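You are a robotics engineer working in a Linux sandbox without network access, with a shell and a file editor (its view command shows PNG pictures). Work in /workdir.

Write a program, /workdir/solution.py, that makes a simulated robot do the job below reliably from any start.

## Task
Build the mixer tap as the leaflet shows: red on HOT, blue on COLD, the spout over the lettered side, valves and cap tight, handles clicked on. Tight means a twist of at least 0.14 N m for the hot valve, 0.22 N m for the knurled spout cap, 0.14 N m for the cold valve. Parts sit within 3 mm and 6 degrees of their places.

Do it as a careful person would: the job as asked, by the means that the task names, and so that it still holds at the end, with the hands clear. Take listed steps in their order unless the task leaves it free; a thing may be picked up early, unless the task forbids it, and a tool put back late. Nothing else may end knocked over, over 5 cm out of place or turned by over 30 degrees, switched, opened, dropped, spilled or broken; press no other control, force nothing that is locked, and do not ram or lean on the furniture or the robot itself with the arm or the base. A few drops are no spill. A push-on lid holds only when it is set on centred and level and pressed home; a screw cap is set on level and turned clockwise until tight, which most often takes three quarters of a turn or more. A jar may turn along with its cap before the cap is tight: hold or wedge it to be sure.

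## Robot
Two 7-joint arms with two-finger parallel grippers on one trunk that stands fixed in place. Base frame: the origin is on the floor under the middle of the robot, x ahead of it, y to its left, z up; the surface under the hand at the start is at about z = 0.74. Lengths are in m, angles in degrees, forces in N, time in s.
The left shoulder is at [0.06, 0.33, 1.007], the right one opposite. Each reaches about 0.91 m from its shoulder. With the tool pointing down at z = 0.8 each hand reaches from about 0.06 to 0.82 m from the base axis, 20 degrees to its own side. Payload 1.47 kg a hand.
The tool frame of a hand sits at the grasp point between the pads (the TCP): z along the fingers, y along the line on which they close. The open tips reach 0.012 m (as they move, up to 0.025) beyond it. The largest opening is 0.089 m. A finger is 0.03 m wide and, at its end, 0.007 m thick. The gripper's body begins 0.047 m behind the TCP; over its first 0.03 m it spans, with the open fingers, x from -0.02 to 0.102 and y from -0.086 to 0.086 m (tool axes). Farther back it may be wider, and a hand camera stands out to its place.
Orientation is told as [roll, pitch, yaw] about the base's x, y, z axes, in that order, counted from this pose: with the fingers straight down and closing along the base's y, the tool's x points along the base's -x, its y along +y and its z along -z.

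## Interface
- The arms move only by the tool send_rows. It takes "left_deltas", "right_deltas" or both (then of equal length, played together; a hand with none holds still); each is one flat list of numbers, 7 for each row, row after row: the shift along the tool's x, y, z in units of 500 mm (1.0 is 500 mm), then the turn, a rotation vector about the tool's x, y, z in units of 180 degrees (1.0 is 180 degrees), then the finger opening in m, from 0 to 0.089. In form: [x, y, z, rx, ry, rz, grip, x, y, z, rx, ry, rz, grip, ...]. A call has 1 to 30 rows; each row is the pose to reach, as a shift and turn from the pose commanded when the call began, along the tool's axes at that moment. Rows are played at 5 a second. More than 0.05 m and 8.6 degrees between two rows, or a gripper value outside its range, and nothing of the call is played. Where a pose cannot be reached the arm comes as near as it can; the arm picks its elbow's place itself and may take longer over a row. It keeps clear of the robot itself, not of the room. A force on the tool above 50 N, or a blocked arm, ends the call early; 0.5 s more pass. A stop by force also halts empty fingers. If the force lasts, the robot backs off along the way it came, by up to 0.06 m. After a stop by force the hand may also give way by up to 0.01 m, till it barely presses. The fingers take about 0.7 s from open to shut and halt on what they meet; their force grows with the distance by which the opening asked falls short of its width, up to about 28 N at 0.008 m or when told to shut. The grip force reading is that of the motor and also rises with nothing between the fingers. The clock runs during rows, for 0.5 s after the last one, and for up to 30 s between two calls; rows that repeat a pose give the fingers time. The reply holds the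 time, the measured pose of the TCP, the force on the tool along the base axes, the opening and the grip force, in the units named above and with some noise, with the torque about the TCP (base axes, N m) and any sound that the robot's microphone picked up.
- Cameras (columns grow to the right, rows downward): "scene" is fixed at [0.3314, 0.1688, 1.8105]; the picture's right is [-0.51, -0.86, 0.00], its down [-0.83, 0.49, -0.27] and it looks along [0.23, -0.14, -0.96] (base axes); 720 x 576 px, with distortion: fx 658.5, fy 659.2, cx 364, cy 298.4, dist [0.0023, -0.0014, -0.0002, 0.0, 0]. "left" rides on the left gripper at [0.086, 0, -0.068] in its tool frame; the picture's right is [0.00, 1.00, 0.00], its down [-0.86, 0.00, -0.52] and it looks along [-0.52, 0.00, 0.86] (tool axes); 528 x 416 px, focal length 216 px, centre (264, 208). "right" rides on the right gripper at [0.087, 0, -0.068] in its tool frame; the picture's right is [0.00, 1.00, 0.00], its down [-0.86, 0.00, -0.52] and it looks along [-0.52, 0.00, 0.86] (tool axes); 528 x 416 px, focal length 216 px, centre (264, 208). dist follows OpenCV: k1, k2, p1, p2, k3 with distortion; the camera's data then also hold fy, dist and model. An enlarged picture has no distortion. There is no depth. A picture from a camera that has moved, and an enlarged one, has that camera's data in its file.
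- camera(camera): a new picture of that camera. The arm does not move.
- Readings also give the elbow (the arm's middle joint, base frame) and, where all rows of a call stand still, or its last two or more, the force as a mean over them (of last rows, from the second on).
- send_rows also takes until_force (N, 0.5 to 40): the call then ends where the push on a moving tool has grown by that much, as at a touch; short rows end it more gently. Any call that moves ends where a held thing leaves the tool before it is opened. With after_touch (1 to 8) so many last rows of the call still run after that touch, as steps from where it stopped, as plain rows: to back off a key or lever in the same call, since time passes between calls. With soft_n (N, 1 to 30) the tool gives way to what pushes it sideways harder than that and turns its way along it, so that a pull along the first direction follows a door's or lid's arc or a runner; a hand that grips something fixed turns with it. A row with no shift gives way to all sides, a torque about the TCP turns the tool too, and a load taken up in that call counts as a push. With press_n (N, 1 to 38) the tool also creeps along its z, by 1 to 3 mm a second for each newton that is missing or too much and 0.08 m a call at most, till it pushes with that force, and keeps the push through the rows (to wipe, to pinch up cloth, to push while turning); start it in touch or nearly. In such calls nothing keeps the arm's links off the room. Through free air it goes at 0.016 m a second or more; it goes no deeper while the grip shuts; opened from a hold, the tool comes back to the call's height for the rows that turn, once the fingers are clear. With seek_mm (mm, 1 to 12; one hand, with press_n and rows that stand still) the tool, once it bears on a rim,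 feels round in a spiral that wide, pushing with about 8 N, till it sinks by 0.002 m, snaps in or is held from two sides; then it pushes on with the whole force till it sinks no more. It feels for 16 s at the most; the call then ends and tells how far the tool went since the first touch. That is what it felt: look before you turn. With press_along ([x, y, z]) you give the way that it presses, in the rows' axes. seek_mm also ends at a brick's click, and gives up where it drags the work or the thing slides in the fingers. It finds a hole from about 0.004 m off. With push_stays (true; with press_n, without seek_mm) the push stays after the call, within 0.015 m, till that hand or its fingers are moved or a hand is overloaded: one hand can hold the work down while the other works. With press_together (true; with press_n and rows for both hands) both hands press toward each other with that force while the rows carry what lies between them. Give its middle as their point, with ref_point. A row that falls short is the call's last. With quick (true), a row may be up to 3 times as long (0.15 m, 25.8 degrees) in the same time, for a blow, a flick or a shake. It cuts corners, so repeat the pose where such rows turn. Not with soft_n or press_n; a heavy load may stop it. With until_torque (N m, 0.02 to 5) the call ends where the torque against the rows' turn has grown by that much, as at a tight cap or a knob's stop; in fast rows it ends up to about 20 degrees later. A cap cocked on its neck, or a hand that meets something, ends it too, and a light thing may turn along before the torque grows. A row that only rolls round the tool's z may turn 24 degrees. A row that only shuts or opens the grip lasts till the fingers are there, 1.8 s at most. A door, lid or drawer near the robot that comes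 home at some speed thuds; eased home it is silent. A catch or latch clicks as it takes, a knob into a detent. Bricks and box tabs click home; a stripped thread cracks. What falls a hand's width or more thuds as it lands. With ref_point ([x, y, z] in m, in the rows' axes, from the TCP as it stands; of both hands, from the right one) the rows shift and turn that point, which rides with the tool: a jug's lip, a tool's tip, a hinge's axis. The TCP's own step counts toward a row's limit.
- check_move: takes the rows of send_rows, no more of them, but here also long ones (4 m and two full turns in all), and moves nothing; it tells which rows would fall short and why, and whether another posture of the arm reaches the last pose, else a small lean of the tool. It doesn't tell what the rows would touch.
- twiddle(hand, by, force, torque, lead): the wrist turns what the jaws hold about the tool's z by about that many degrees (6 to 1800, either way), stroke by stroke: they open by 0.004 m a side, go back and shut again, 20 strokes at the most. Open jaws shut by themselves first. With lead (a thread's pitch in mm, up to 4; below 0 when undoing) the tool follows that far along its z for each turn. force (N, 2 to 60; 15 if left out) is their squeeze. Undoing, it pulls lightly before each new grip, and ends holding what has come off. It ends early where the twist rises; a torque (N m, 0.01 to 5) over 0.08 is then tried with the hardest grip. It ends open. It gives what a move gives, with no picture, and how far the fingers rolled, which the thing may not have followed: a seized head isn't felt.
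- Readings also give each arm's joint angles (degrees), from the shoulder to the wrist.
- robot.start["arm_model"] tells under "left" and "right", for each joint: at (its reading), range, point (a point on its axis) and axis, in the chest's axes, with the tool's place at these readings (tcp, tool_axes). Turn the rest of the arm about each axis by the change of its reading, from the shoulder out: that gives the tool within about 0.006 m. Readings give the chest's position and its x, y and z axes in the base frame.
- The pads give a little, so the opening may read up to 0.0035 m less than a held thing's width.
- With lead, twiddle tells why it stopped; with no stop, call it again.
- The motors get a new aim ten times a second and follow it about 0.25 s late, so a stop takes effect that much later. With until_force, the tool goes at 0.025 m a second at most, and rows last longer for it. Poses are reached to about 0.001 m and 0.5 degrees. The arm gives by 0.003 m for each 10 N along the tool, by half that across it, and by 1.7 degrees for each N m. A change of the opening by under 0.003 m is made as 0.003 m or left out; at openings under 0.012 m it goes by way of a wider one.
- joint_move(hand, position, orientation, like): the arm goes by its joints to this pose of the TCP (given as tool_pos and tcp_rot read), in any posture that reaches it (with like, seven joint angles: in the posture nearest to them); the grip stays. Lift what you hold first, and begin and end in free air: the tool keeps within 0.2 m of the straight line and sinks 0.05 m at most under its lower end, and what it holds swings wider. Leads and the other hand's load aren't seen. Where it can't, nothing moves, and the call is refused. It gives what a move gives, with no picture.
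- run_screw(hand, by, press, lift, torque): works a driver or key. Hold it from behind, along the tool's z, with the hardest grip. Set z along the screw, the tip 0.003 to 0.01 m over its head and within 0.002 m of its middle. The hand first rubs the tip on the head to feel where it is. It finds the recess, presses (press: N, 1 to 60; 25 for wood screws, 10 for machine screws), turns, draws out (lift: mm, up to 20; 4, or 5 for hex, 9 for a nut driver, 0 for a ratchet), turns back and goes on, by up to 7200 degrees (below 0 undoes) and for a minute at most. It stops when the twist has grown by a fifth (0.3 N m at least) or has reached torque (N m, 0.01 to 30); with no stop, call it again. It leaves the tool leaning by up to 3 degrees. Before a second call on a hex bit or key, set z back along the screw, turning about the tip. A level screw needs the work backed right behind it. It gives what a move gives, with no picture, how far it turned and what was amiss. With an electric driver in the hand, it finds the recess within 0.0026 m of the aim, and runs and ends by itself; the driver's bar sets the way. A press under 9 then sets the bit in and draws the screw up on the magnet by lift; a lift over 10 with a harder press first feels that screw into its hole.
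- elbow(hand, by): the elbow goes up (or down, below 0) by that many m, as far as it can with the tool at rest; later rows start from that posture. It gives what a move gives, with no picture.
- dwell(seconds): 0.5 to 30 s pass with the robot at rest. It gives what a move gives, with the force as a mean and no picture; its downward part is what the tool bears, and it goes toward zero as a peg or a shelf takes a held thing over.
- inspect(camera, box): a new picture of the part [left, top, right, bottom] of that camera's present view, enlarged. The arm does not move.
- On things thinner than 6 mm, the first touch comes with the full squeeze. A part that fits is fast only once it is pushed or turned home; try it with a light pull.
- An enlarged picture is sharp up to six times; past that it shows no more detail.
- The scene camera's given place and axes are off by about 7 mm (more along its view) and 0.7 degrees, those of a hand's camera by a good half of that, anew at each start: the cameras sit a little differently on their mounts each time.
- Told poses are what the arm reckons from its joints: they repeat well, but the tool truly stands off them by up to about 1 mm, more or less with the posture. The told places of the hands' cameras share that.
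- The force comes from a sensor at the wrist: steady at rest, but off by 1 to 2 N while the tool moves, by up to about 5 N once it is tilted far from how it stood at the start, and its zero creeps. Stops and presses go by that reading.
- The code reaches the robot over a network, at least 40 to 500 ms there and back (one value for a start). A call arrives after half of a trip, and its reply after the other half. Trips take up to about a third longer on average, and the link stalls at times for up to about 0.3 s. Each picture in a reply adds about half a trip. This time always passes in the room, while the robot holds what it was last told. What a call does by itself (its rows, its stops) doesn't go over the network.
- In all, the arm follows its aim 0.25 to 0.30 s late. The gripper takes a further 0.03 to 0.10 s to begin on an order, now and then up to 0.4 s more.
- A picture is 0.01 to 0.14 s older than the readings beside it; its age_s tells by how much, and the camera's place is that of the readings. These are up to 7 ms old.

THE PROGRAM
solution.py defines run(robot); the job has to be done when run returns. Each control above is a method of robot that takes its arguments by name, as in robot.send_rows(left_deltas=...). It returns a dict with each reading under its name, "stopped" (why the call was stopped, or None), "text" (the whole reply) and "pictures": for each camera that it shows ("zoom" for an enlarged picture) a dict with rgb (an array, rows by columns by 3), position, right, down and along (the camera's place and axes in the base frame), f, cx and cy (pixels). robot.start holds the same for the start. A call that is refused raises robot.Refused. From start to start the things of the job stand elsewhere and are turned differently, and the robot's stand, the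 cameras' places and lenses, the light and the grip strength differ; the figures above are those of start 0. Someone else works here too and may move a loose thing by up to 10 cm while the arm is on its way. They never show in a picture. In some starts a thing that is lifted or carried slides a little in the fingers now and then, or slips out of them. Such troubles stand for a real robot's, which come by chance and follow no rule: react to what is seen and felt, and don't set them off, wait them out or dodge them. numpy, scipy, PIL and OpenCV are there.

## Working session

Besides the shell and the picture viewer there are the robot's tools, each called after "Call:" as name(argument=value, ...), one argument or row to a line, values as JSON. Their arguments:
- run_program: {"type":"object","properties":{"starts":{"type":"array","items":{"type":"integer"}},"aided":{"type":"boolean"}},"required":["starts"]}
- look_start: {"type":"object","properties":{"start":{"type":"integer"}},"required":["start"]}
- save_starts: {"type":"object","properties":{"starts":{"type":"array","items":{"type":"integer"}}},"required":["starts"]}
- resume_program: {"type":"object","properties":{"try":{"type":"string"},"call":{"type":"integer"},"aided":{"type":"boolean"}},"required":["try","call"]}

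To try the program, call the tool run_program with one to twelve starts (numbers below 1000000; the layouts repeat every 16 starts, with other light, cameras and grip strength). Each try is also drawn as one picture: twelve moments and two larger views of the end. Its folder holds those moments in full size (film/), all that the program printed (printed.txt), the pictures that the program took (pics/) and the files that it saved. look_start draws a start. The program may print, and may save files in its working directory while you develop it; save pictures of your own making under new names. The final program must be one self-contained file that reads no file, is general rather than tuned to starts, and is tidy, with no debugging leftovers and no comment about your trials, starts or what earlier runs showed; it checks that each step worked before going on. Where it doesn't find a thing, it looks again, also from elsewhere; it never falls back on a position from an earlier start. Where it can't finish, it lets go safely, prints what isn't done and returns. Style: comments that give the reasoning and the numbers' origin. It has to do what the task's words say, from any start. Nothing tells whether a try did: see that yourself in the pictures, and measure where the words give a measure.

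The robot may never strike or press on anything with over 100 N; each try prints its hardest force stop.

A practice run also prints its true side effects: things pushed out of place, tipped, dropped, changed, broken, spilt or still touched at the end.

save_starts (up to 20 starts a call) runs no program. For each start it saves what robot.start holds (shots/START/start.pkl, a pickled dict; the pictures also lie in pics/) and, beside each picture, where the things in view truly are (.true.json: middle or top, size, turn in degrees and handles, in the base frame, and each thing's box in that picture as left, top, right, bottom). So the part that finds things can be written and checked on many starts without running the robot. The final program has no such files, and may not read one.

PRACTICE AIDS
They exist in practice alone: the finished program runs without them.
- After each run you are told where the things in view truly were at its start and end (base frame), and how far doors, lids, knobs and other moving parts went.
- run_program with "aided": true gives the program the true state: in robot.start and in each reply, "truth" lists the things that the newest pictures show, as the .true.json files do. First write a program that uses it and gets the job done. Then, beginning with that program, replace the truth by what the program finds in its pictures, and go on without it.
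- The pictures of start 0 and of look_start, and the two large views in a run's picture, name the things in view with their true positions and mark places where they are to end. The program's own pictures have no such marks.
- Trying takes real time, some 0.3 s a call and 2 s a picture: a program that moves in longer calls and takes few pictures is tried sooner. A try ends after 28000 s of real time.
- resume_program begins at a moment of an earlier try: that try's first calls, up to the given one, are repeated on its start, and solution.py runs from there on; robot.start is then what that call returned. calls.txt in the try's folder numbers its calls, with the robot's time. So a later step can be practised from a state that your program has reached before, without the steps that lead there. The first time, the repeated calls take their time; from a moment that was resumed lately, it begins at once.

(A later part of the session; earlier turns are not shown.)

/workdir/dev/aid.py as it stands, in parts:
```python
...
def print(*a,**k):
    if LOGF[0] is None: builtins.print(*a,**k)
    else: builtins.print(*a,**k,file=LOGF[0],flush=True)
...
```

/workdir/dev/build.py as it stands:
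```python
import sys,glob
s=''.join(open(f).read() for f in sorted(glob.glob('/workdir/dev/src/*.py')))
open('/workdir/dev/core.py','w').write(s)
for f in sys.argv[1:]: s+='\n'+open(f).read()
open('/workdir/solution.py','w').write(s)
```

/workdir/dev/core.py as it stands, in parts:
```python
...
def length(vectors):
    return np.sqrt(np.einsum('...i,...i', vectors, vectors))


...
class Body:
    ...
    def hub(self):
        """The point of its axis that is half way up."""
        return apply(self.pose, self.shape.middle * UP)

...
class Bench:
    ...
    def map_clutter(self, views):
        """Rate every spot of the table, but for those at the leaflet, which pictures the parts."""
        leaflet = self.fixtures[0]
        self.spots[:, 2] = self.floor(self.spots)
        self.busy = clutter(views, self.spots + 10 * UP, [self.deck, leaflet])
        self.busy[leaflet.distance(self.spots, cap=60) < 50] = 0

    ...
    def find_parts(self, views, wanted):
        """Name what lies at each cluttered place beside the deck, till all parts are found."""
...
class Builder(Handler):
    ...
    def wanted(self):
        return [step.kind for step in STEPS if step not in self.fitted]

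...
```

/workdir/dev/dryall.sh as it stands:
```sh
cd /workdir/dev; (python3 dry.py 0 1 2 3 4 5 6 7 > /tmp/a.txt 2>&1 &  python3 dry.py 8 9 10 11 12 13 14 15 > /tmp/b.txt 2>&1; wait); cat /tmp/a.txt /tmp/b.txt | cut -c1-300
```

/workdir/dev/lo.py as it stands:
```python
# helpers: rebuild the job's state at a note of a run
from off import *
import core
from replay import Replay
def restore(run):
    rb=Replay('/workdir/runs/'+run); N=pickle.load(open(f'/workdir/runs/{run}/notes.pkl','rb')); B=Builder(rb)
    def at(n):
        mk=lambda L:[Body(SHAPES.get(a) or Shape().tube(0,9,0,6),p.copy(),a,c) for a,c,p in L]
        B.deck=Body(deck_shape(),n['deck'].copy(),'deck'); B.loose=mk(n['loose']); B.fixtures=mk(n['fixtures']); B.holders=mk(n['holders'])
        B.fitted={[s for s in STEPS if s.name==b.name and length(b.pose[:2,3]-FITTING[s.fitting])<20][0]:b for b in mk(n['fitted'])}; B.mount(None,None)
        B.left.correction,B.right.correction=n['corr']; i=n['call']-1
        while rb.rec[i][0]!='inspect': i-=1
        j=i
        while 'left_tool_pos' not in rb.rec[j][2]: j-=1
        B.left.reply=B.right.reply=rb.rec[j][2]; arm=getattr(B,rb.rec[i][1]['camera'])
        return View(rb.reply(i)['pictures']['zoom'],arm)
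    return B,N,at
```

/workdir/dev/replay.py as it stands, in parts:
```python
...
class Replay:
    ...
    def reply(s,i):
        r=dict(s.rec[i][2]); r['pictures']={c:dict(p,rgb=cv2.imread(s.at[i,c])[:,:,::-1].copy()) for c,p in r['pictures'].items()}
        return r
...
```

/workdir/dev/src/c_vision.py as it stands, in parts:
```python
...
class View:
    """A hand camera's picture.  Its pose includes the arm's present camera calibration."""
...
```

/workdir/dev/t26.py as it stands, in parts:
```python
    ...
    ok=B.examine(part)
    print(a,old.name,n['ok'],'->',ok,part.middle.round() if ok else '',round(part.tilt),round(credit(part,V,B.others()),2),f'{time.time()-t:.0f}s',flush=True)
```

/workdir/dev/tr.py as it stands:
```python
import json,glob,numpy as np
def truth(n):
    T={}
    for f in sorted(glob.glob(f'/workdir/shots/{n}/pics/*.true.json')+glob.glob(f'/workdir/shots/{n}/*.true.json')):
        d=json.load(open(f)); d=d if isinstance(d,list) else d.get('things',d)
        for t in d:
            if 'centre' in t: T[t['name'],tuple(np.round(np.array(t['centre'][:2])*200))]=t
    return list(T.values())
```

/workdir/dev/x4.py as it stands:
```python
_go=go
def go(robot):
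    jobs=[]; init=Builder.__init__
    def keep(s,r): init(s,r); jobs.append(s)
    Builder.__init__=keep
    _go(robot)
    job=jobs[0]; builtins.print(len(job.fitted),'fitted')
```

```bash
cd /workdir/dev; cat > t30.py <<'E'
# t30.py RUN ... : the first survey's find_parts again; compares with the recorded result and shows the margins
from lo import *
import time, core
G=[]; _al=core.as_laid
def al(*a):
    r=_al(*a); G.append(r); return r
core.as_laid=al
for run in sys.argv[1:]:
    run=os.path.basename(run); B,N,at=restore(run); n=[n for n in N if n['what']=='survey'][0]; at(n); old=list(B.loose); B.holders=[]
    rb=Replay('/workdir/runs/'+run); V=[]; last=None
    for i,(nm,kw,r) in enumerate(rb.rec):
        if 'left_tool_pos' in r: last=r
        if nm=='inspect' and len(V)<30:
            B.left.reply=B.right.reply=last; V.append(View(rb.reply(i)['pictures']['zoom'],getattr(B,kw['camera'])))
    t=time.time(); G[:]=[]; B.map_clutter(V); B.find_parts(V,B.wanted())
    diff=[(b.name,b.hub.round().tolist()) for b in B.loose if min([length(b.hub-o.hub) for o in old if o.kind==b.kind]+[99])>4]
    true=sorted((round(s,2),b.name[:4]) for s,b in G if any(b is l for l in B.loose))
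    false=sorted(((round(s,2),b.name[:4],b.hub.round().astype(int).tolist()) for s,b in G if b and b.name!='collar' and all(length(b.hub-l.hub)>25 for l in B.loose+B.holders if l.name!='peg')),reverse=True)
    print(run,len(B.loose),len(B.holders),'DIFF' if diff else '',diff or '','low',true[:1],'spout',[s for s,n in true if n=='spou'],'false',false[:2],f'{time.time()-t:.0f}s',flush=True)
E
sed -i '1a import os' t30.py; (python3 t30.py ../runs/026_start* ../runs/020_start* > /tmp/a.txt 2>&1 & python3 t30.py ../runs/021_start* ../runs/022_start* > /tmp/b.txt 2>&1; wait); cat /tmp/a.txt /tmp/b.txt | sed 's/np.float64//g; s/[()]//g' | cut -c1-200
```

```text
Still running in the background as job /tmp/bash_jobs.1000/69495b8727a4 (pid 9063).
```

```bash
cat /tmp/bash_jobs.1000/69495b8727a4/stdout; cat /tmp/bash_jobs.1000/69495b8727a4/stderr | tail -5
```

```text
026_start120 11 6   low [0.64, 'shro'] spout [0.72] false [0.41, 'valv', [869, 61, 755], 0.4, 'spou', [880, 65, 773]] 38s
026_start121 11 6 DIFF ['cap', [677.0, 592.0, 755.0]] low [0.55, 'cap'] spout [0.7] false [0.41, 'spou', [571, 420, 777], 0.39, 'spou', [662, 594, 781]] 43s
026_start122 11 6   low [0.59, 'hand'] spout [0.75] false [0.41, 'spou', [632, 479, 781], 0.4, 'spou', [527, 304, 779]] 45s
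026_start123 11 6   low [0.67, 'spou'] spout [0.67] false [0.41, 'spou', [581, 409, 780], 0.39, 'glid', [723, -119, 749]] 35s
026_start125 11 6 DIFF ['spout', [650.0, -161.0, 777.0]] low [0.51, 'shro'] spout [0.67] false [0.49, 'cap', [627, 51, 751], 0.45, 'glid', [541, 48, 744]] 132s
026_start127 11 6 DIFF ['spout', [650.0, -260.0, 777.0]] low [0.58, 'hand'] spout [0.63] false [0.42, 'spou', [869, 25, 773], 0.41, 'spou', [536, 273, 782]] 38s
020_start80 11 6   low [0.64, 'cap'] spout [0.73] false [0.65, 'glid', [712, 115, 744], 0.52, 'base', [707, 108, 746]] 88s
020_start81 11 6   low [0.54, 'cap'] spout [0.65] false [0.42, 'spou', [581, 409, 781], 0.39, 'spou', [576, 516, 777]] 38s
020_start82 11 6   low [0.59, 'shro'] spout [0.69] false [0.4, 'spou', [572, 433, 783], 0.39, 'spou', [555, -93, 777]] 46s
020_start83 11 6   low [0.53, 'cap'] spout [0.73] false [0.47, 'glid', [529, 263, 744], 0.39, 'spou', [618, 552, 783]] 97s
020_start84 11 6   low [0.58, 'shro'] spout [0.64] false [0.49, 'spou', [701, 596, 780], 0.39, 'spou', [625, 410, 781]] 35s
020_start85 11 4   low [0.53, 'shro'] spout [0.64] false [0.37, 'spou', [669, 400, 782], 0.37, 'spou', [654, 506, 782]] 44s
020_start86 11 6   low [0.67, 'valv'] spout [0.71] false [0.41, 'spou', [819, -249, 778], 0.4, 'spou', [801, -232, 779]] 42s
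020_start87 11 6   low [0.53, 'shro'] spout [0.63] false [0.49, 'cap', [628, 320, 751], 0.43, 'spou', [584, 411, 780]] 48s
021_start88 11 6   low [0.55, 'base'] spout [0.8] false [0.45, 'glid', [642, 161, 744], 0.41, 'spou', [538, 316, 780]] 71s
021_start89 11 6   low [0.57, 'cap'] spout [0.65] false [0.4, 'spou', [569, 420, 780], 0.37, 'spou', [663, 594, 781]] 46s
021_start90 11 6   low [0.49, 'hand'] spout [0.8] false [0.43, 'cap', [744, 162, 752], 0.4, 'spou', [713, 141, 807]] 110s
021_start91 11 6   low [0.62, 'spou'] spout [0.62] false [0.5, 'cap', [745, 317, 751], 0.42, 'spou', [659, 596, 781]] 44s
021_start92 11 6 DIFF ['valve', [410.0, -151.0, 755.0]] low [0.52, 'shro'] spout [0.7] false [0.45, 'valv', [839, 80, 757], 0.42, 'spou', [530, 357, 781]] 37s
021_start93 11 6   low [0.53, 'cap'] spout [0.67] false [0.43, 'spou', [538, 362, 783], 0.4, 'spou', [532, 470, 777]] 37s
021_start94 11 6   low [0.66, 'shro'] spout [0.86] false [0.49, 'base', [749, 112, 746], 0.45, 'glid', [770, -247, 749]] 40s
021_start95 11 6   low [0.44, 'shro'] spout [0.77] false [0.52, 'spou', [336, 708, 777], 0.52, 'cap', [464, 96, 751]] 114s
022_start100 11 6   low [0.55, 'base'] spout [0.56] false [0.49, 'spou', [703, 595, 777], 0.39, 'spou', [625, 410, 782]] 40s
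022_start102 11 6   low [0.61, 'shro'] spout [0.62] false [0.43, 'spou', [556, 450, 782], 0.39, 'spou', [648, 522, 783]] 39s
022_start103 11 6   low [0.62, 'shro'] spout [0.63] false [0.43, 'spou', [582, 410, 781], 0.41, 'spou', [820, -252, 777]] 42s
022_start105 11 6   low [0.55, 'cap'] spout [0.8] false [0.4, 'spou', [569, 417, 781], 0.39, 'spou', [663, 593, 782]] 48s
022_start107 11 6   low [0.61, 'base'] spout [0.69] false [0.64, 'cap', [742, 314, 752], 0.42, 'spou', [580, 409, 779]] 50s
022_start110 11 6   low [0.59, 'shro'] spout [0.71] false [0.41, 'spou', [856, -416, 781], 0.39, 'spou', [629, -268, 781]] 42s
022_start96 11 6   low [0.61, 'cap'] spout [0.78] false [0.44, 'spou', [543, -199, 779], 0.38, 'spou', [542, 315, 781]] 45s
022_start98 11 6   low [0.53, 'valv'] spout [0.57] false [0.6, 'cap', [734, 239, 752], 0.55, 'cap', [520, 300, 752]] 110s
```

```bash
cd /workdir; grep -m1 "^survey" runs/021_start92/log.txt | tr ' ' '\n' | grep valv; grep -h -E "sight #.*valve" runs/021_start92/log.txt | head -4; sh dev/dryall.sh | grep -c -v "<"; cat /tmp/a.txt /tmp/b.txt | grep -o "|sp[^|]*" | tr '\n' ' '; cp -r dev/src dev/src_old7; python3 dev/build.py dev/aid.py dev/aid2.py dev/x4.py dev/x8.py
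```

```text
valv[497,545,758]92
valv[406,-153,753]89
   sight #100 valve t[1.35, -1.13, 0.57] r[-0.5, -1.9, -3.5] 0.78  
   sight #112 valve t[-0.76, 0.45, -0.0] r[-0.0, 0.0, -0.7] 0.8  
   sight #172 valve t[0.24, 0.17, 0.61] r[0.7, 0.9, 0.4] 0.77  
   sight #184 valve t[0.39, 0.73, -0.0] r[0.0, -0.0, 0.6] 0.79  
12
```

```bash
cd /workdir; tail -3 /tmp/a.txt; grep -n "peg" dev/dry.py dev/dry2.py dev/off.py
```

```text
    B.holders+=[Body(SHAPES['peg'],b.pose@shift(x=116),'peg') for b in B.loose if b.name=='spout']
                     ~~~~~~^^^^^^^
KeyError: 'peg'
dev/dry.py:63:    B.holders+=[Body(SHAPES['peg'],b.pose@shift(x=116),'peg') for b in B.loose if b.name=='spout']
```

```bash
cd /workdir; python3 dev/build.py; sed -i "63s/.*/    B.holders+=[Body(Shape().tube(0,r,0,h),b.pose@shift(x=x),'peg') for b in B.loose for x,r,h in PEGS.get(b.name,())]/" dev/dry.py; sh dev/dryall.sh | cut -c1-175; python3 dev/build.py dev/aid.py dev/aid2.py dev/x4.py dev/x8.py
```

```text
0 11s 437s !ease-0.07 drawn0 |ba L8 |ba L10 |va L8 L5/45 L10 |va R3/15em L4/47 L10 |sh L10 |sh R9 L6 |ha L10 |ha R9 L6 |gl L10 |sp R3 L5/11 |ca L10
1 11s 399s drawn0 |ba L10 |ba L10 |va L10/15 R9/35 L8 |va L4/35 L10 |sh L10 |sh R10 L7 |ha L10 |ha L3 |gl L10 |sp R10 L6/11 |ca L10
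2 12s 398s drawn0 |ba L10 |ba L10 |va L5/15n L4/35 L10 |va R10 L4/35 L10 |sh L10 |sh L3 |ha L10 |ha L6 |gl L10 |sp R5 L6/11 |ca L10
3 9s 399s drawn0 |ba L8 |ba L10 |va L10/15 L3/35 L10 |va R2/31n L10 |sh L10 |sh R8 L6 |ha L9 |ha L10 |gl L10 |sp R7 L6/11 |ca L10
4 13s 461s drawn39 |ba L7 |ba L10 |va L5/35 L6 |va R3/15em L7/47 L10 |sh L8 |sh R10 L10 |ha L5 |ha R9/12 L9 |gl L8 |sp R6/24 L6/11 |ca L10/24 L10
5 9s 412s drawn0 |ba L10 |ba L10 |va L6 L4/35 L10 |va L8/45 L10 |sh L8 |sh R9 L10 |ha L8 |ha R10 L10 |gl L10 |sp R6 L4/11 |ca L10
6 9s 402s !ease-0.09 drawn0 |ba L10 |ba L10 |va L3n L3/35 L10 |va R8/35 L8 |sh L10 |sh R10 L7 |ha L9 |ha L3 |gl L10 |sp R10 L6/11 |ca L10
7 8s 425s drawn0 |ba L10 |ba L10 |va L9/15 R7/35 L7 |va L4/35 L10 |sh L4 |sh R10 L7 |ha L10 |ha L3 |gl L10 |sp R5 L6/11 |ca L10
8 10s 437s !ease-0.21 drawn0 |ba L8 |ba L10 |va L6n L3/45 L7 |va R5/15n L4/45 L10 |sh L10 |sh R8 L8 |ha L10 |ha R8 L8 |gl L10 |sp R3 L5/11 |ca L10
9 10s 391s drawn0 |ba L10 |ba L10 |va L2em L4/45 L10 |va R2/24n L9 |sh L10 |sh R10 L7 |ha L10 |ha L5 |gl L10 |sp R7 L6/11 |ca L10
10 9s 415s !ease-0.49 drawn0 |ba L8 |ba L8 |va L3/15em L6/56 L10 |va L4/24 L6 |sh L10 |sh R10 L7 |ha L10 |ha R10 L5 |gl L10 |sp R5 L6/11 |ca L10
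11 9s 381s !ease-0.16 drawn0 |ba L8 |ba L10 |va L5/60 L7 |va R5/35 L9 |sh L4 |sh R10 L8 |ha L6 |ha L3 |gl L10 |sp R7 L6/11 |ca L10
12 7s 378s !ease-0.19 drawn0 |ba L8 |ba L10 |va L3/45 L10 |va R4/30 L7 |sh L8 |sh R9 L6 |ha L10 |ha L7 |gl L10 |sp R5 L6/11 |ca L10
13 10s 397s !ease-0.39 !ease-0.07 drawn0 |ba L8 |ba L10 |va L3/15em R7/38 L8 |va R3/31n L8 |sh L4 |sh R9 L8 |ha L10 |ha L7 |gl L10 |sp R9 L6/11 |ca L10
14 9s 425s !ease-0.52 drawn39 |ba L6 |ba R10 L7 |va L5/24 L5 |va L5/24 L10 |sh L7 |sh R10 L8 |ha L4 |ha R9 L7 |gl L10 |sp R7 L5/11 |ca L10
15 10s 439s !ease-0.19 drawn0 |ba L8 |ba L9 |va L3/35 L10 |va R3/15em L4/33 L10 |sh L9/24 L8 |sh R9 L6 |ha L10 |ha R9 L6 |gl L10 |sp R3 L5/11 |ca L10
```

```bash
cd /workdir; ls dev dev/src; wc -l dev/src/*.py; ls runs | tail -20
```

```text
dev:
aid.py
aid2.py
ba.py
build.py
calls.py
cases.txt
cmd.py
core.py
d1.py
d2.py
d3.py
d4.py
d5.py
dry.py
dry2.py
dryall.sh
e1.py
e2.py
ex.py
lay0.pkl
lay2.pkl
lay3.pkl
lay5.pkl
lib0.py
lo.py
meas.py
meas2.py
mont.py
off.py
pv.py
replay.py
rg.py
shapefit.py
shapefit2.py
sn.py
src
src_old1
src_old2
src_old3
src_old4
src_old5
src_old6
src_old7
sv.py
t1.py
t10.py
t11.py
t12.py
t13.py
t14.py
t15.py
t16.py
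t17.py
t18.py
t19.py
t2.py
t20.py
t21.py
t22.py
t23.py
t24.py
t25.py
t26.py
t27.py
t28.py
t29.py
t3.py
t30.py
t4.py
t5.py
t6.py
t7.py
t8.py
t9.py
top.py
tr.py
tw.py
v.pkl
v2.pkl
x1.py
x2.py
x3.py
x4.py
x5.py
x6.py
x7.py
x8.py
xl.npy

dev/src:
a_geometry.py
b_models.py
c_vision.py
d_arm.py
e_plan.py
f_bench.py
g_job.py
h_steps.py
   252 dev/src/a_geometry.py
   121 dev/src/b_models.py
   241 dev/src/c_vision.py
   189 dev/src/d_arm.py
   130 dev/src/e_plan.py
   457 dev/src/f_bench.py
   243 dev/src/g_job.py
   400 dev/src/h_steps.py
  2033 total
022_start107
022_start110
022_start96
022_start98
023_start112
023_start113
023_start114
023_start115
023_start116
023_start117
023_start118
023_start119
024_start112
025_start116
026_start120
026_start121
026_start122
026_start123
026_start125
026_start127
```

```bash
cd /workdir; cat dev/src/a_geometry.py dev/src/b_models.py
```

```text
"""Build the mixer tap as its leaflet shows.

Every thing on the table has a small measured model: edges for the cameras and
solids for clearance.  The hand cameras are calibrated on the deck, each part is
found by fitting its edges, and it is looked at again before it is gripped, in
the fingers, and after it is let go.  Lengths are in mm and angles in degrees;
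metres appear only in the calls to the robot.  Poses are 4 x 4 matrices.
"""
import itertools
from functools import cached_property, lru_cache

import cv2
import numpy as np
from scipy.spatial.transform import Rotation

TABLE = 740.0       # height of the table top, from the robot's description
UP = np.array([0.0, 0.0, 1.0])
HERE = np.zeros((1, 3))


class Trouble(Exception):
    """A step went wrong in a way that a fresh look and a new attempt may mend."""


# ------------------------------------------------------------------ geometry

def shift(x=0.0, y=0.0, z=0.0):
    pose = np.eye(4)
    pose[:3, 3] = x, y, z
    return pose


def turn(x=0.0, y=0.0, z=0.0):
    """The turn given by a rotation vector in degrees."""
    pose = np.eye(4)
    pose[:3, :3] = cv2.Rodrigues(np.radians([x, y, z], dtype=float))[0]
    return pose


def turn_of(pose):
    return Rotation.from_matrix(pose[:3, :3]).as_rotvec(degrees=True)


def inverse(pose):
    return shift(*(-pose[:3, 3] @ pose[:3, :3])) @ axes_of(pose).T


def axes_of(pose):
    axes = np.eye(4)
    axes[:3, :3] = pose[:3, :3]
    return axes


def apply(pose, points):
    return np.asarray(points, float) @ pose[:3, :3].T + pose[:3, 3]


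def length(vectors):
    return np.sqrt(np.einsum('...i,...i', vectors, vectors))


def unit(vectors):
    vectors = np.asarray(vectors, float)
    return vectors / np.maximum(length(vectors), 1e-9)[..., None]


def bearing(vector):
    return np.degrees(np.arctan2(vector[1], vector[0]))


def between(a, b):
    return np.degrees(np.arccos(np.clip(unit(a) @ unit(b), -1, 1)))


def wrapped(angle, period=360.0):
    return (angle + period / 2) % period - period / 2


def swing(a, b):
    """The shortest turn that takes direction a to direction b."""
    return turn(*(unit(np.cross(a, b)) * between(a, b)))


def frame_of(y, z):
    """Axes with y along a direction, and z as near to another as may be."""
    x, axes = unit(np.cross(y, z)), np.eye(4)
    axes[:3, :3] = np.c_[x, unit(y), np.cross(x, unit(y))]
    return axes


def grid(*ranges):
    return np.stack(np.meshgrid(*ranges, indexing='ij'), -1).reshape(-1, len(ranges))


def steps(half, step):
    count = int(round(half / step))
    return np.arange(-count, count + 1) * float(step)


class Shape:
    """Edges that a camera can see and solids that take up room, in a thing's own frame."""

    def __init__(self):
        self.points, self.tangents = np.zeros((0, 3)), np.zeros((0, 3))
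        self.rods, self.balls, self.solids = [], [], []
        self.skin = np.zeros((0, 3))        # points on the solids, for clearance tests

    def _edge(self, points, tangents):
        self.points = np.vstack([self.points, points])
        self.tangents = np.vstack([self.tangents, np.broadcast_to(tangents, points.shape)])

    def _solid(self, distance, skin):
        self.solids.append(distance)
        self.skin = np.vstack([self.skin, skin])
        self.middle = (self.skin.min(0) + self.skin.max(0)) / 2
        self.radius = length(self.skin - self.middle).max()

    @staticmethod
    def _spokes(count):
        angle = np.arange(count) * 2 * np.pi / count
        return np.c_[np.cos(angle), np.sin(angle), np.zeros(count)]

    def circles(self, *radius_height, at=(0, 0)):
        for radius, z in radius_height:
            spokes = self._spokes(int(16 + 1.3 * radius))
            self._edge(spokes * radius + [*at, z], np.cross(UP, spokes))
        return self

    def line(self, a, b, count):
        # The ends are left out, because corners are rounded.
        a, b = np.array(a, float), np.array(b, float)
        self._edge(np.linspace(a, b, count + 2)[1:-1], unit(b - a))
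        return self

    def polygon(self, corners, count):
        for a, b in zip(corners, np.roll(corners, 1, axis=0)):
            self.line(a, b, count)
        return self

    def rod(self, a, b, radius, count=7):
        """A round bar, of which the camera sees two outlines that depend on where it stands."""
        self.rods.append((np.linspace(a, b, count + 2)[1:-1], unit(np.subtract(b, a)), radius))
        return self

    def tube(self, inner, outer, low, high, at=(0, 0)):
        def distance(p):
            r = np.hypot(p[..., 0] - at[0], p[..., 1] - at[1])
            radial = np.maximum(r - outer, inner - r) if inner else r - outer
            axial = np.maximum(p[..., 2] - high, low - p[..., 2])
            return (np.hypot(np.maximum(radial, 0), np.maximum(axial, 0))
                    + np.minimum(np.maximum(radial, axial), 0))
        levels = np.linspace(low, high, int((high - low) / 12) + 2)
        self._solid(distance, np.vstack([self._spokes(18) * outer + [*at, z] for z in levels]))
        return self

    def box(self, low, high, pose=np.eye(4), pitch=12):
        low, high = np.minimum(low, high), np.maximum(low, high)
        back = inverse(pose)

        def distance(p):
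            out = np.abs(apply(back, p) - (low + high) / 2) - (high - low) / 2
            return length(np.maximum(out, 0)) + np.minimum(out.max(-1), 0)
        lattice = grid(*[np.linspace(a, b, int((b - a) / pitch) + 2) for a, b in zip(low, high)])
        self._solid(distance, apply(pose, lattice[((lattice == low) | (lattice == high)).any(1)]))
        return self

    def capsule(self, a, b, radius):
        a, b = np.array(a, float), np.array(b, float)

        def distance(p):
            along = np.clip((p - a) @ (b - a) / max((b - a) @ (b - a), 1e-9), 0, 1)
            return length(p - a - along[..., None] * (b - a)) - radius
        core = np.linspace(a, b, int(length(b - a) / 12) + 1 + bool((a != b).any()))
        rays = unit([r for r in grid(*[(-1, 0, 1)] * 3) if 0 < np.abs(r).sum() < 3])
        self._solid(distance, (core[:, None] + rays * radius).reshape(-1, 3))
        return self

    def add(self, other, pose):
        """Take in another shape that sits at a pose on this one."""
        back = inverse(pose)
        self._edge(apply(pose, other.points), other.tangents @ pose[:3, :3].T)
        self.rods += [(apply(pose, core), pose[:3, :3] @ axis, r) for core, axis, r in other.rods]
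        self.balls += [(apply(pose, centre), r) for centre, r in other.balls]
        self._solid(lambda p: other.distance(apply(back, p)), apply(pose, other.skin))
        return self

    def distance(self, points):
        return np.min([solid(points) for solid in self.solids], axis=0)

    def outline(self, eye):
        """Edge points and their tangents as seen from `eye`, hidden ones included."""
        points, tangents = [self.points], [self.tangents]
        for core, axis, radius in self.rods:
            out = eye - core[0] - axis * ((eye - core[0]) @ axis)
            ratio = min(radius / max(length(out), 1e-6), 1.0)
            for side in (-1, 1):
                across = side * np.cross(axis, unit(out)) * np.sqrt(1 - ratio ** 2)
                points.append(core + radius * (unit(out) * ratio + across))
                tangents.append(np.tile(axis, (len(core), 1)))
        for centre, radius in self.balls:
            spokes = apply(swing(UP, eye - centre), self._spokes(14))
            points.append(centre + spokes * radius)
            tangents.append(np.cross(unit(eye - centre), spokes))
        return np.vstack(points), np.vstack(tangents)


class Body:
    """A shape at a pose in the robot's base frame."""

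    def __init__(self, shape, pose, name='', colour=None):
        self.shape, self.pose, self.name, self.colour = shape, pose, name, colour
        self.kind = name, colour

    @property
    def middle(self):
        return apply(self.pose, self.shape.middle)

    @property
    def hub(self):
        """The point of its axis that is half way up."""
        return apply(self.pose, self.shape.middle * UP)

    @property
    def tilt(self):
        return between(self.pose[:3, 2], UP)

    def at(self, pose):
        return Body(self.shape, pose, self.name, self.colour)

    def skin(self):
        return apply(self.pose, self.shape.skin)

    def distance(self, points, cap=30.0):
        """Signed distance of the points from this body, counted up to `cap`."""
        local = apply(inverse(self.pose), points)
        near = ((local > self.shape.skin.min(0) - cap)
                & (local < self.shape.skin.max(0) + cap)).all(-1)
        result = np.full(near.shape, cap)
        if near.any():
            result[near] = np.minimum(self.shape.distance(local[near]), cap)
        return result


def gap(body, others):
    """The least distance from a body to the table and to the other bodies."""
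    skin = body.skin()
    least = skin[:, 2].min() - TABLE
    for other in others:
        if length(other.middle - body.middle) < other.shape.radius + body.shape.radius + 30:
            least = min(least, other.distance(skin).min())
    return least


# -------------------------------------------------------------------- models
# All sizes were measured on enlarged pictures of the parts.  A part's origin is the
# middle of its foot and its z is its axis; the deck's x runs from HOT to COLD and
# its lettered side is towards -y.

FITTING = {'red': (-88.0, 15.0), 'blue': (88.0, 15.0), 'post': (0.0, 15.0)}
LABEL = {'red': np.array([-88.0, -38.0, 33.7]), 'blue': np.array([88.0, -38.0, 33.7])}
FLOORS = {'tray': (150, 140, 4), 'deck': (125, 60, 33)}     # half length, half width, height


def rectangle(middle, half_x, half_y):
    return np.array([[-1, -1, 0], [1, -1, 0], [1, 1, 0], [-1, 1, 0]]) * [half_x, half_y, 0] + middle


def deck_shape():
    shape = Shape().box((-125, -60, 0), FLOORS['deck'], pitch=20)
    for colour in LABEL:
        at = FITTING[colour]
        shape.polygon(rectangle(LABEL[colour], 22.2, 11.05), 14)
        shape.circles((14, 58), (12, 58), (10.75, 56.7), (15.5, 56.5), (15.5, 33), at=at)
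        shape.rod((*at, 33), (*at, 56), 15.5)
        shape.tube(10.75, 15.5, 30, 56.5, at).tube(12, 14, 50, 58, at)
    at = FITTING['post']
    shape.circles((6.5, 108), (8, 95), (11, 92.7), (11, 41), (20, 41), (22, 39), at=at)
    shape.rod((*at, 41), (*at, 92), 11, 12).rod((*at, 95), (*at, 106), 8, 4)
    return shape.tube(0, 21, 33, 41, at).tube(0, 11, 41, 93, at).tube(0, 7.7, 93, 107, at)


def valve_shape():
    shape = Shape().circles((8.8, 0), (3, 56))
    shape.rod((0, 0, 2), (0, 0, 16), 10.1).rod((0, 0, 34), (0, 0, 55), 4, 9)
    corners = np.array([apply(turn(z=60 * k), (0, 15.0, 0)) for k in range(6)])
    shape.polygon(corners + 16 * UP, 6).polygon(corners + 33 * UP, 6)
    for corner in corners:
        shape.line(corner + 16 * UP, corner + 33 * UP, 8)
    for k in range(3):      # three crossed slabs make the hexagon, 26 across its flats
        shape.box((-13, -7.5, 16), (13, 7.5, 33.5), turn(z=60 * k))
    return shape.tube(0, 9.7, 0.5, 16).tube(0, 4, 33, 55.5)


def handle_shape():
    shape = Shape().circles((9, 28), (10.9, 0)).rod((0, 0, 0), (0, 0, 16), 10.9, 5)
    for k in range(4):
        root, neck, ball = (apply(turn(z=90 * k), (r, 0, 18.2)) for r in (10.5, 17.5, 22.6))
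        shape.rod(root, neck, 4.2, 3).capsule(root, neck, 4.2).capsule(ball, ball, 5.85)
        shape.balls.append((ball, 5.85))
    return shape.tube(0, 10.9, 0, 26).tube(0, 9, 26, 28)


def barrel_shape():
    shape = Shape().circles((19, 45), (13, 45), (11.5, 43.5), (19, 0))
    return shape.rod((0, 0, 0), (0, 0, 45), 19, 10).tube(11.5, 19, 0, 44.5)


def spout_shape():
    """The neck runs along +x."""
    shape = barrel_shape()
    neck = [(x, 0, z) for x, z in ((24, 24), (36, 24), (72, 58), (110, 58), (116, 50), (116, 38))]
    for a, b in zip(neck, neck[1:]):
        shape.capsule(a, b, 8.9)
        if length(np.subtract(a, b)) > 11:
            shape.rod(a, b, 8.9, int(length(np.subtract(a, b)) / 4))
    shape.circles((10.4, 21.5), (10.4, 35.6), at=(116, 0)).tube(0, 10.4, 21.5, 35.6, (116, 0))
    return shape.rod((116, 0, 21), (116, 0, 36), 10.4, 4)


def tray_shape():
    """Its floor reaches into the table, so that distances tell how deep a thing has sunk."""
    shape = Shape().box((-150, -140, -14), FLOORS['tray'], pitch=100)
    for side in (-1, 1):
        shape.box((side * 150, -140, 0), (side * 145, 140, 14), pitch=100)
        shape.box((-150, side * 140, 0), (150, side * 135, 14), pitch=100)
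    return shape.polygon(rectangle((0, 0, 14), 149, 139), 24)


def leaflet_shape():
    """An A3 card on a stand that leans back along +x from its lower edge."""
    lean = shift(z=6) @ turn(y=30)
    shape = Shape().box((0, -210, -6), (4, 210, 297), lean, pitch=100)
    corners = [(0, -210, 0), (0, 210, 0), (0, 210, 297), (0, -210, 297)]
    return shape.polygon(apply(lean, corners), 30)


SHAPES = {
    'deck': deck_shape(), 'valve': valve_shape(), 'handle': handle_shape(),
    'spout': spout_shape(), 'barrel': barrel_shape(), 'tray': tray_shape(), 'leaflet': leaflet_shape(),
    'base ring': Shape().circles((23, 12), (16.2, 12), (26, 9), (26, 0), (16.2, 1.5))
                        .tube(16.2, 26, 0, 9).tube(16.2, 23, 9, 12),
    'glide ring': Shape().circles((19, 9), (11.6, 8), (19, 0), (11.6, 1)).tube(11.6, 19, 0, 9),
    'shroud': Shape().circles((5.1, 36), (19, 34.2), (20.5, 0), (17.6, 0))
                     .rod((0, 0, 0), (0, 0, 30), 20.5, 9).tube(17.6, 20.5, 0, 4)
                     .tube(0, 20.5, 4, 31).tube(5.1, 19, 31, 34.2).tube(5.1, 8, 34, 36),
    'cap': Shape().circles((19, 16.8), (19, 0), (9.7, 0)).rod((0, 0, 1), (0, 0, 16), 19, 6)
                  .tube(0, 18.8, 0, 16.8).tube(0, 12, 16, 20.5).tube(0, 4, 20, 23),
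    'collar': Shape().circles((15, 9.8), (10.9, 8.8), (15, 0)).tube(10.9, 15, 0, 9.8),
}
# A tray holds some parts on pegs: how far along the part's x each is, its radius and its height.
PEGS = {'spout': ((0, 10.5, 11), (116, 9, 21)), 'handle': ((0, 3.5, 6),)}


def tip_reach(width):
    """How far the finger tips stand beyond the tool point.  The fingers swing on links of
    55 mm, which gives the 12 mm (open) to 25 mm of the robot's description."""
    return np.sqrt(55 ** 2 - (width / 2 - 9) ** 2) - 30


def hand_shape(width, camera):
    """The gripper at an opening, with its camera (a pose in the tool's frame) and the wrist."""
    shape, half, tip = Shape(), width / 2, tip_reach(width)
    for side in (-1, 1):
        shape.box((-15, side * half, tip - 46), (15, side * (half + 7), tip), pitch=4)
        shape.box((-9, side * (half + 7), tip - 46), (9, side * (half + 14), tip - 7), pitch=7)
        shape.box((-14, side * half, tip - 62), (14, side * (half + 20), tip - 40), pitch=9)
        shape.box((-8, side * half, -90), (8, side * (half + 42), tip - 58))
    shape.box((-22, -52, -85), (22, 52, -47), pitch=9)
    shape.box((-38, -55, -160), (38, 55, -85), pitch=20)
    shape.box((-60, -18, -128), (-30, 18, -76))
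    shape.box((-17, -17, -26), (17, 17, 12), camera, pitch=9)
    return shape.tube(0, 48, -300, -160)
```

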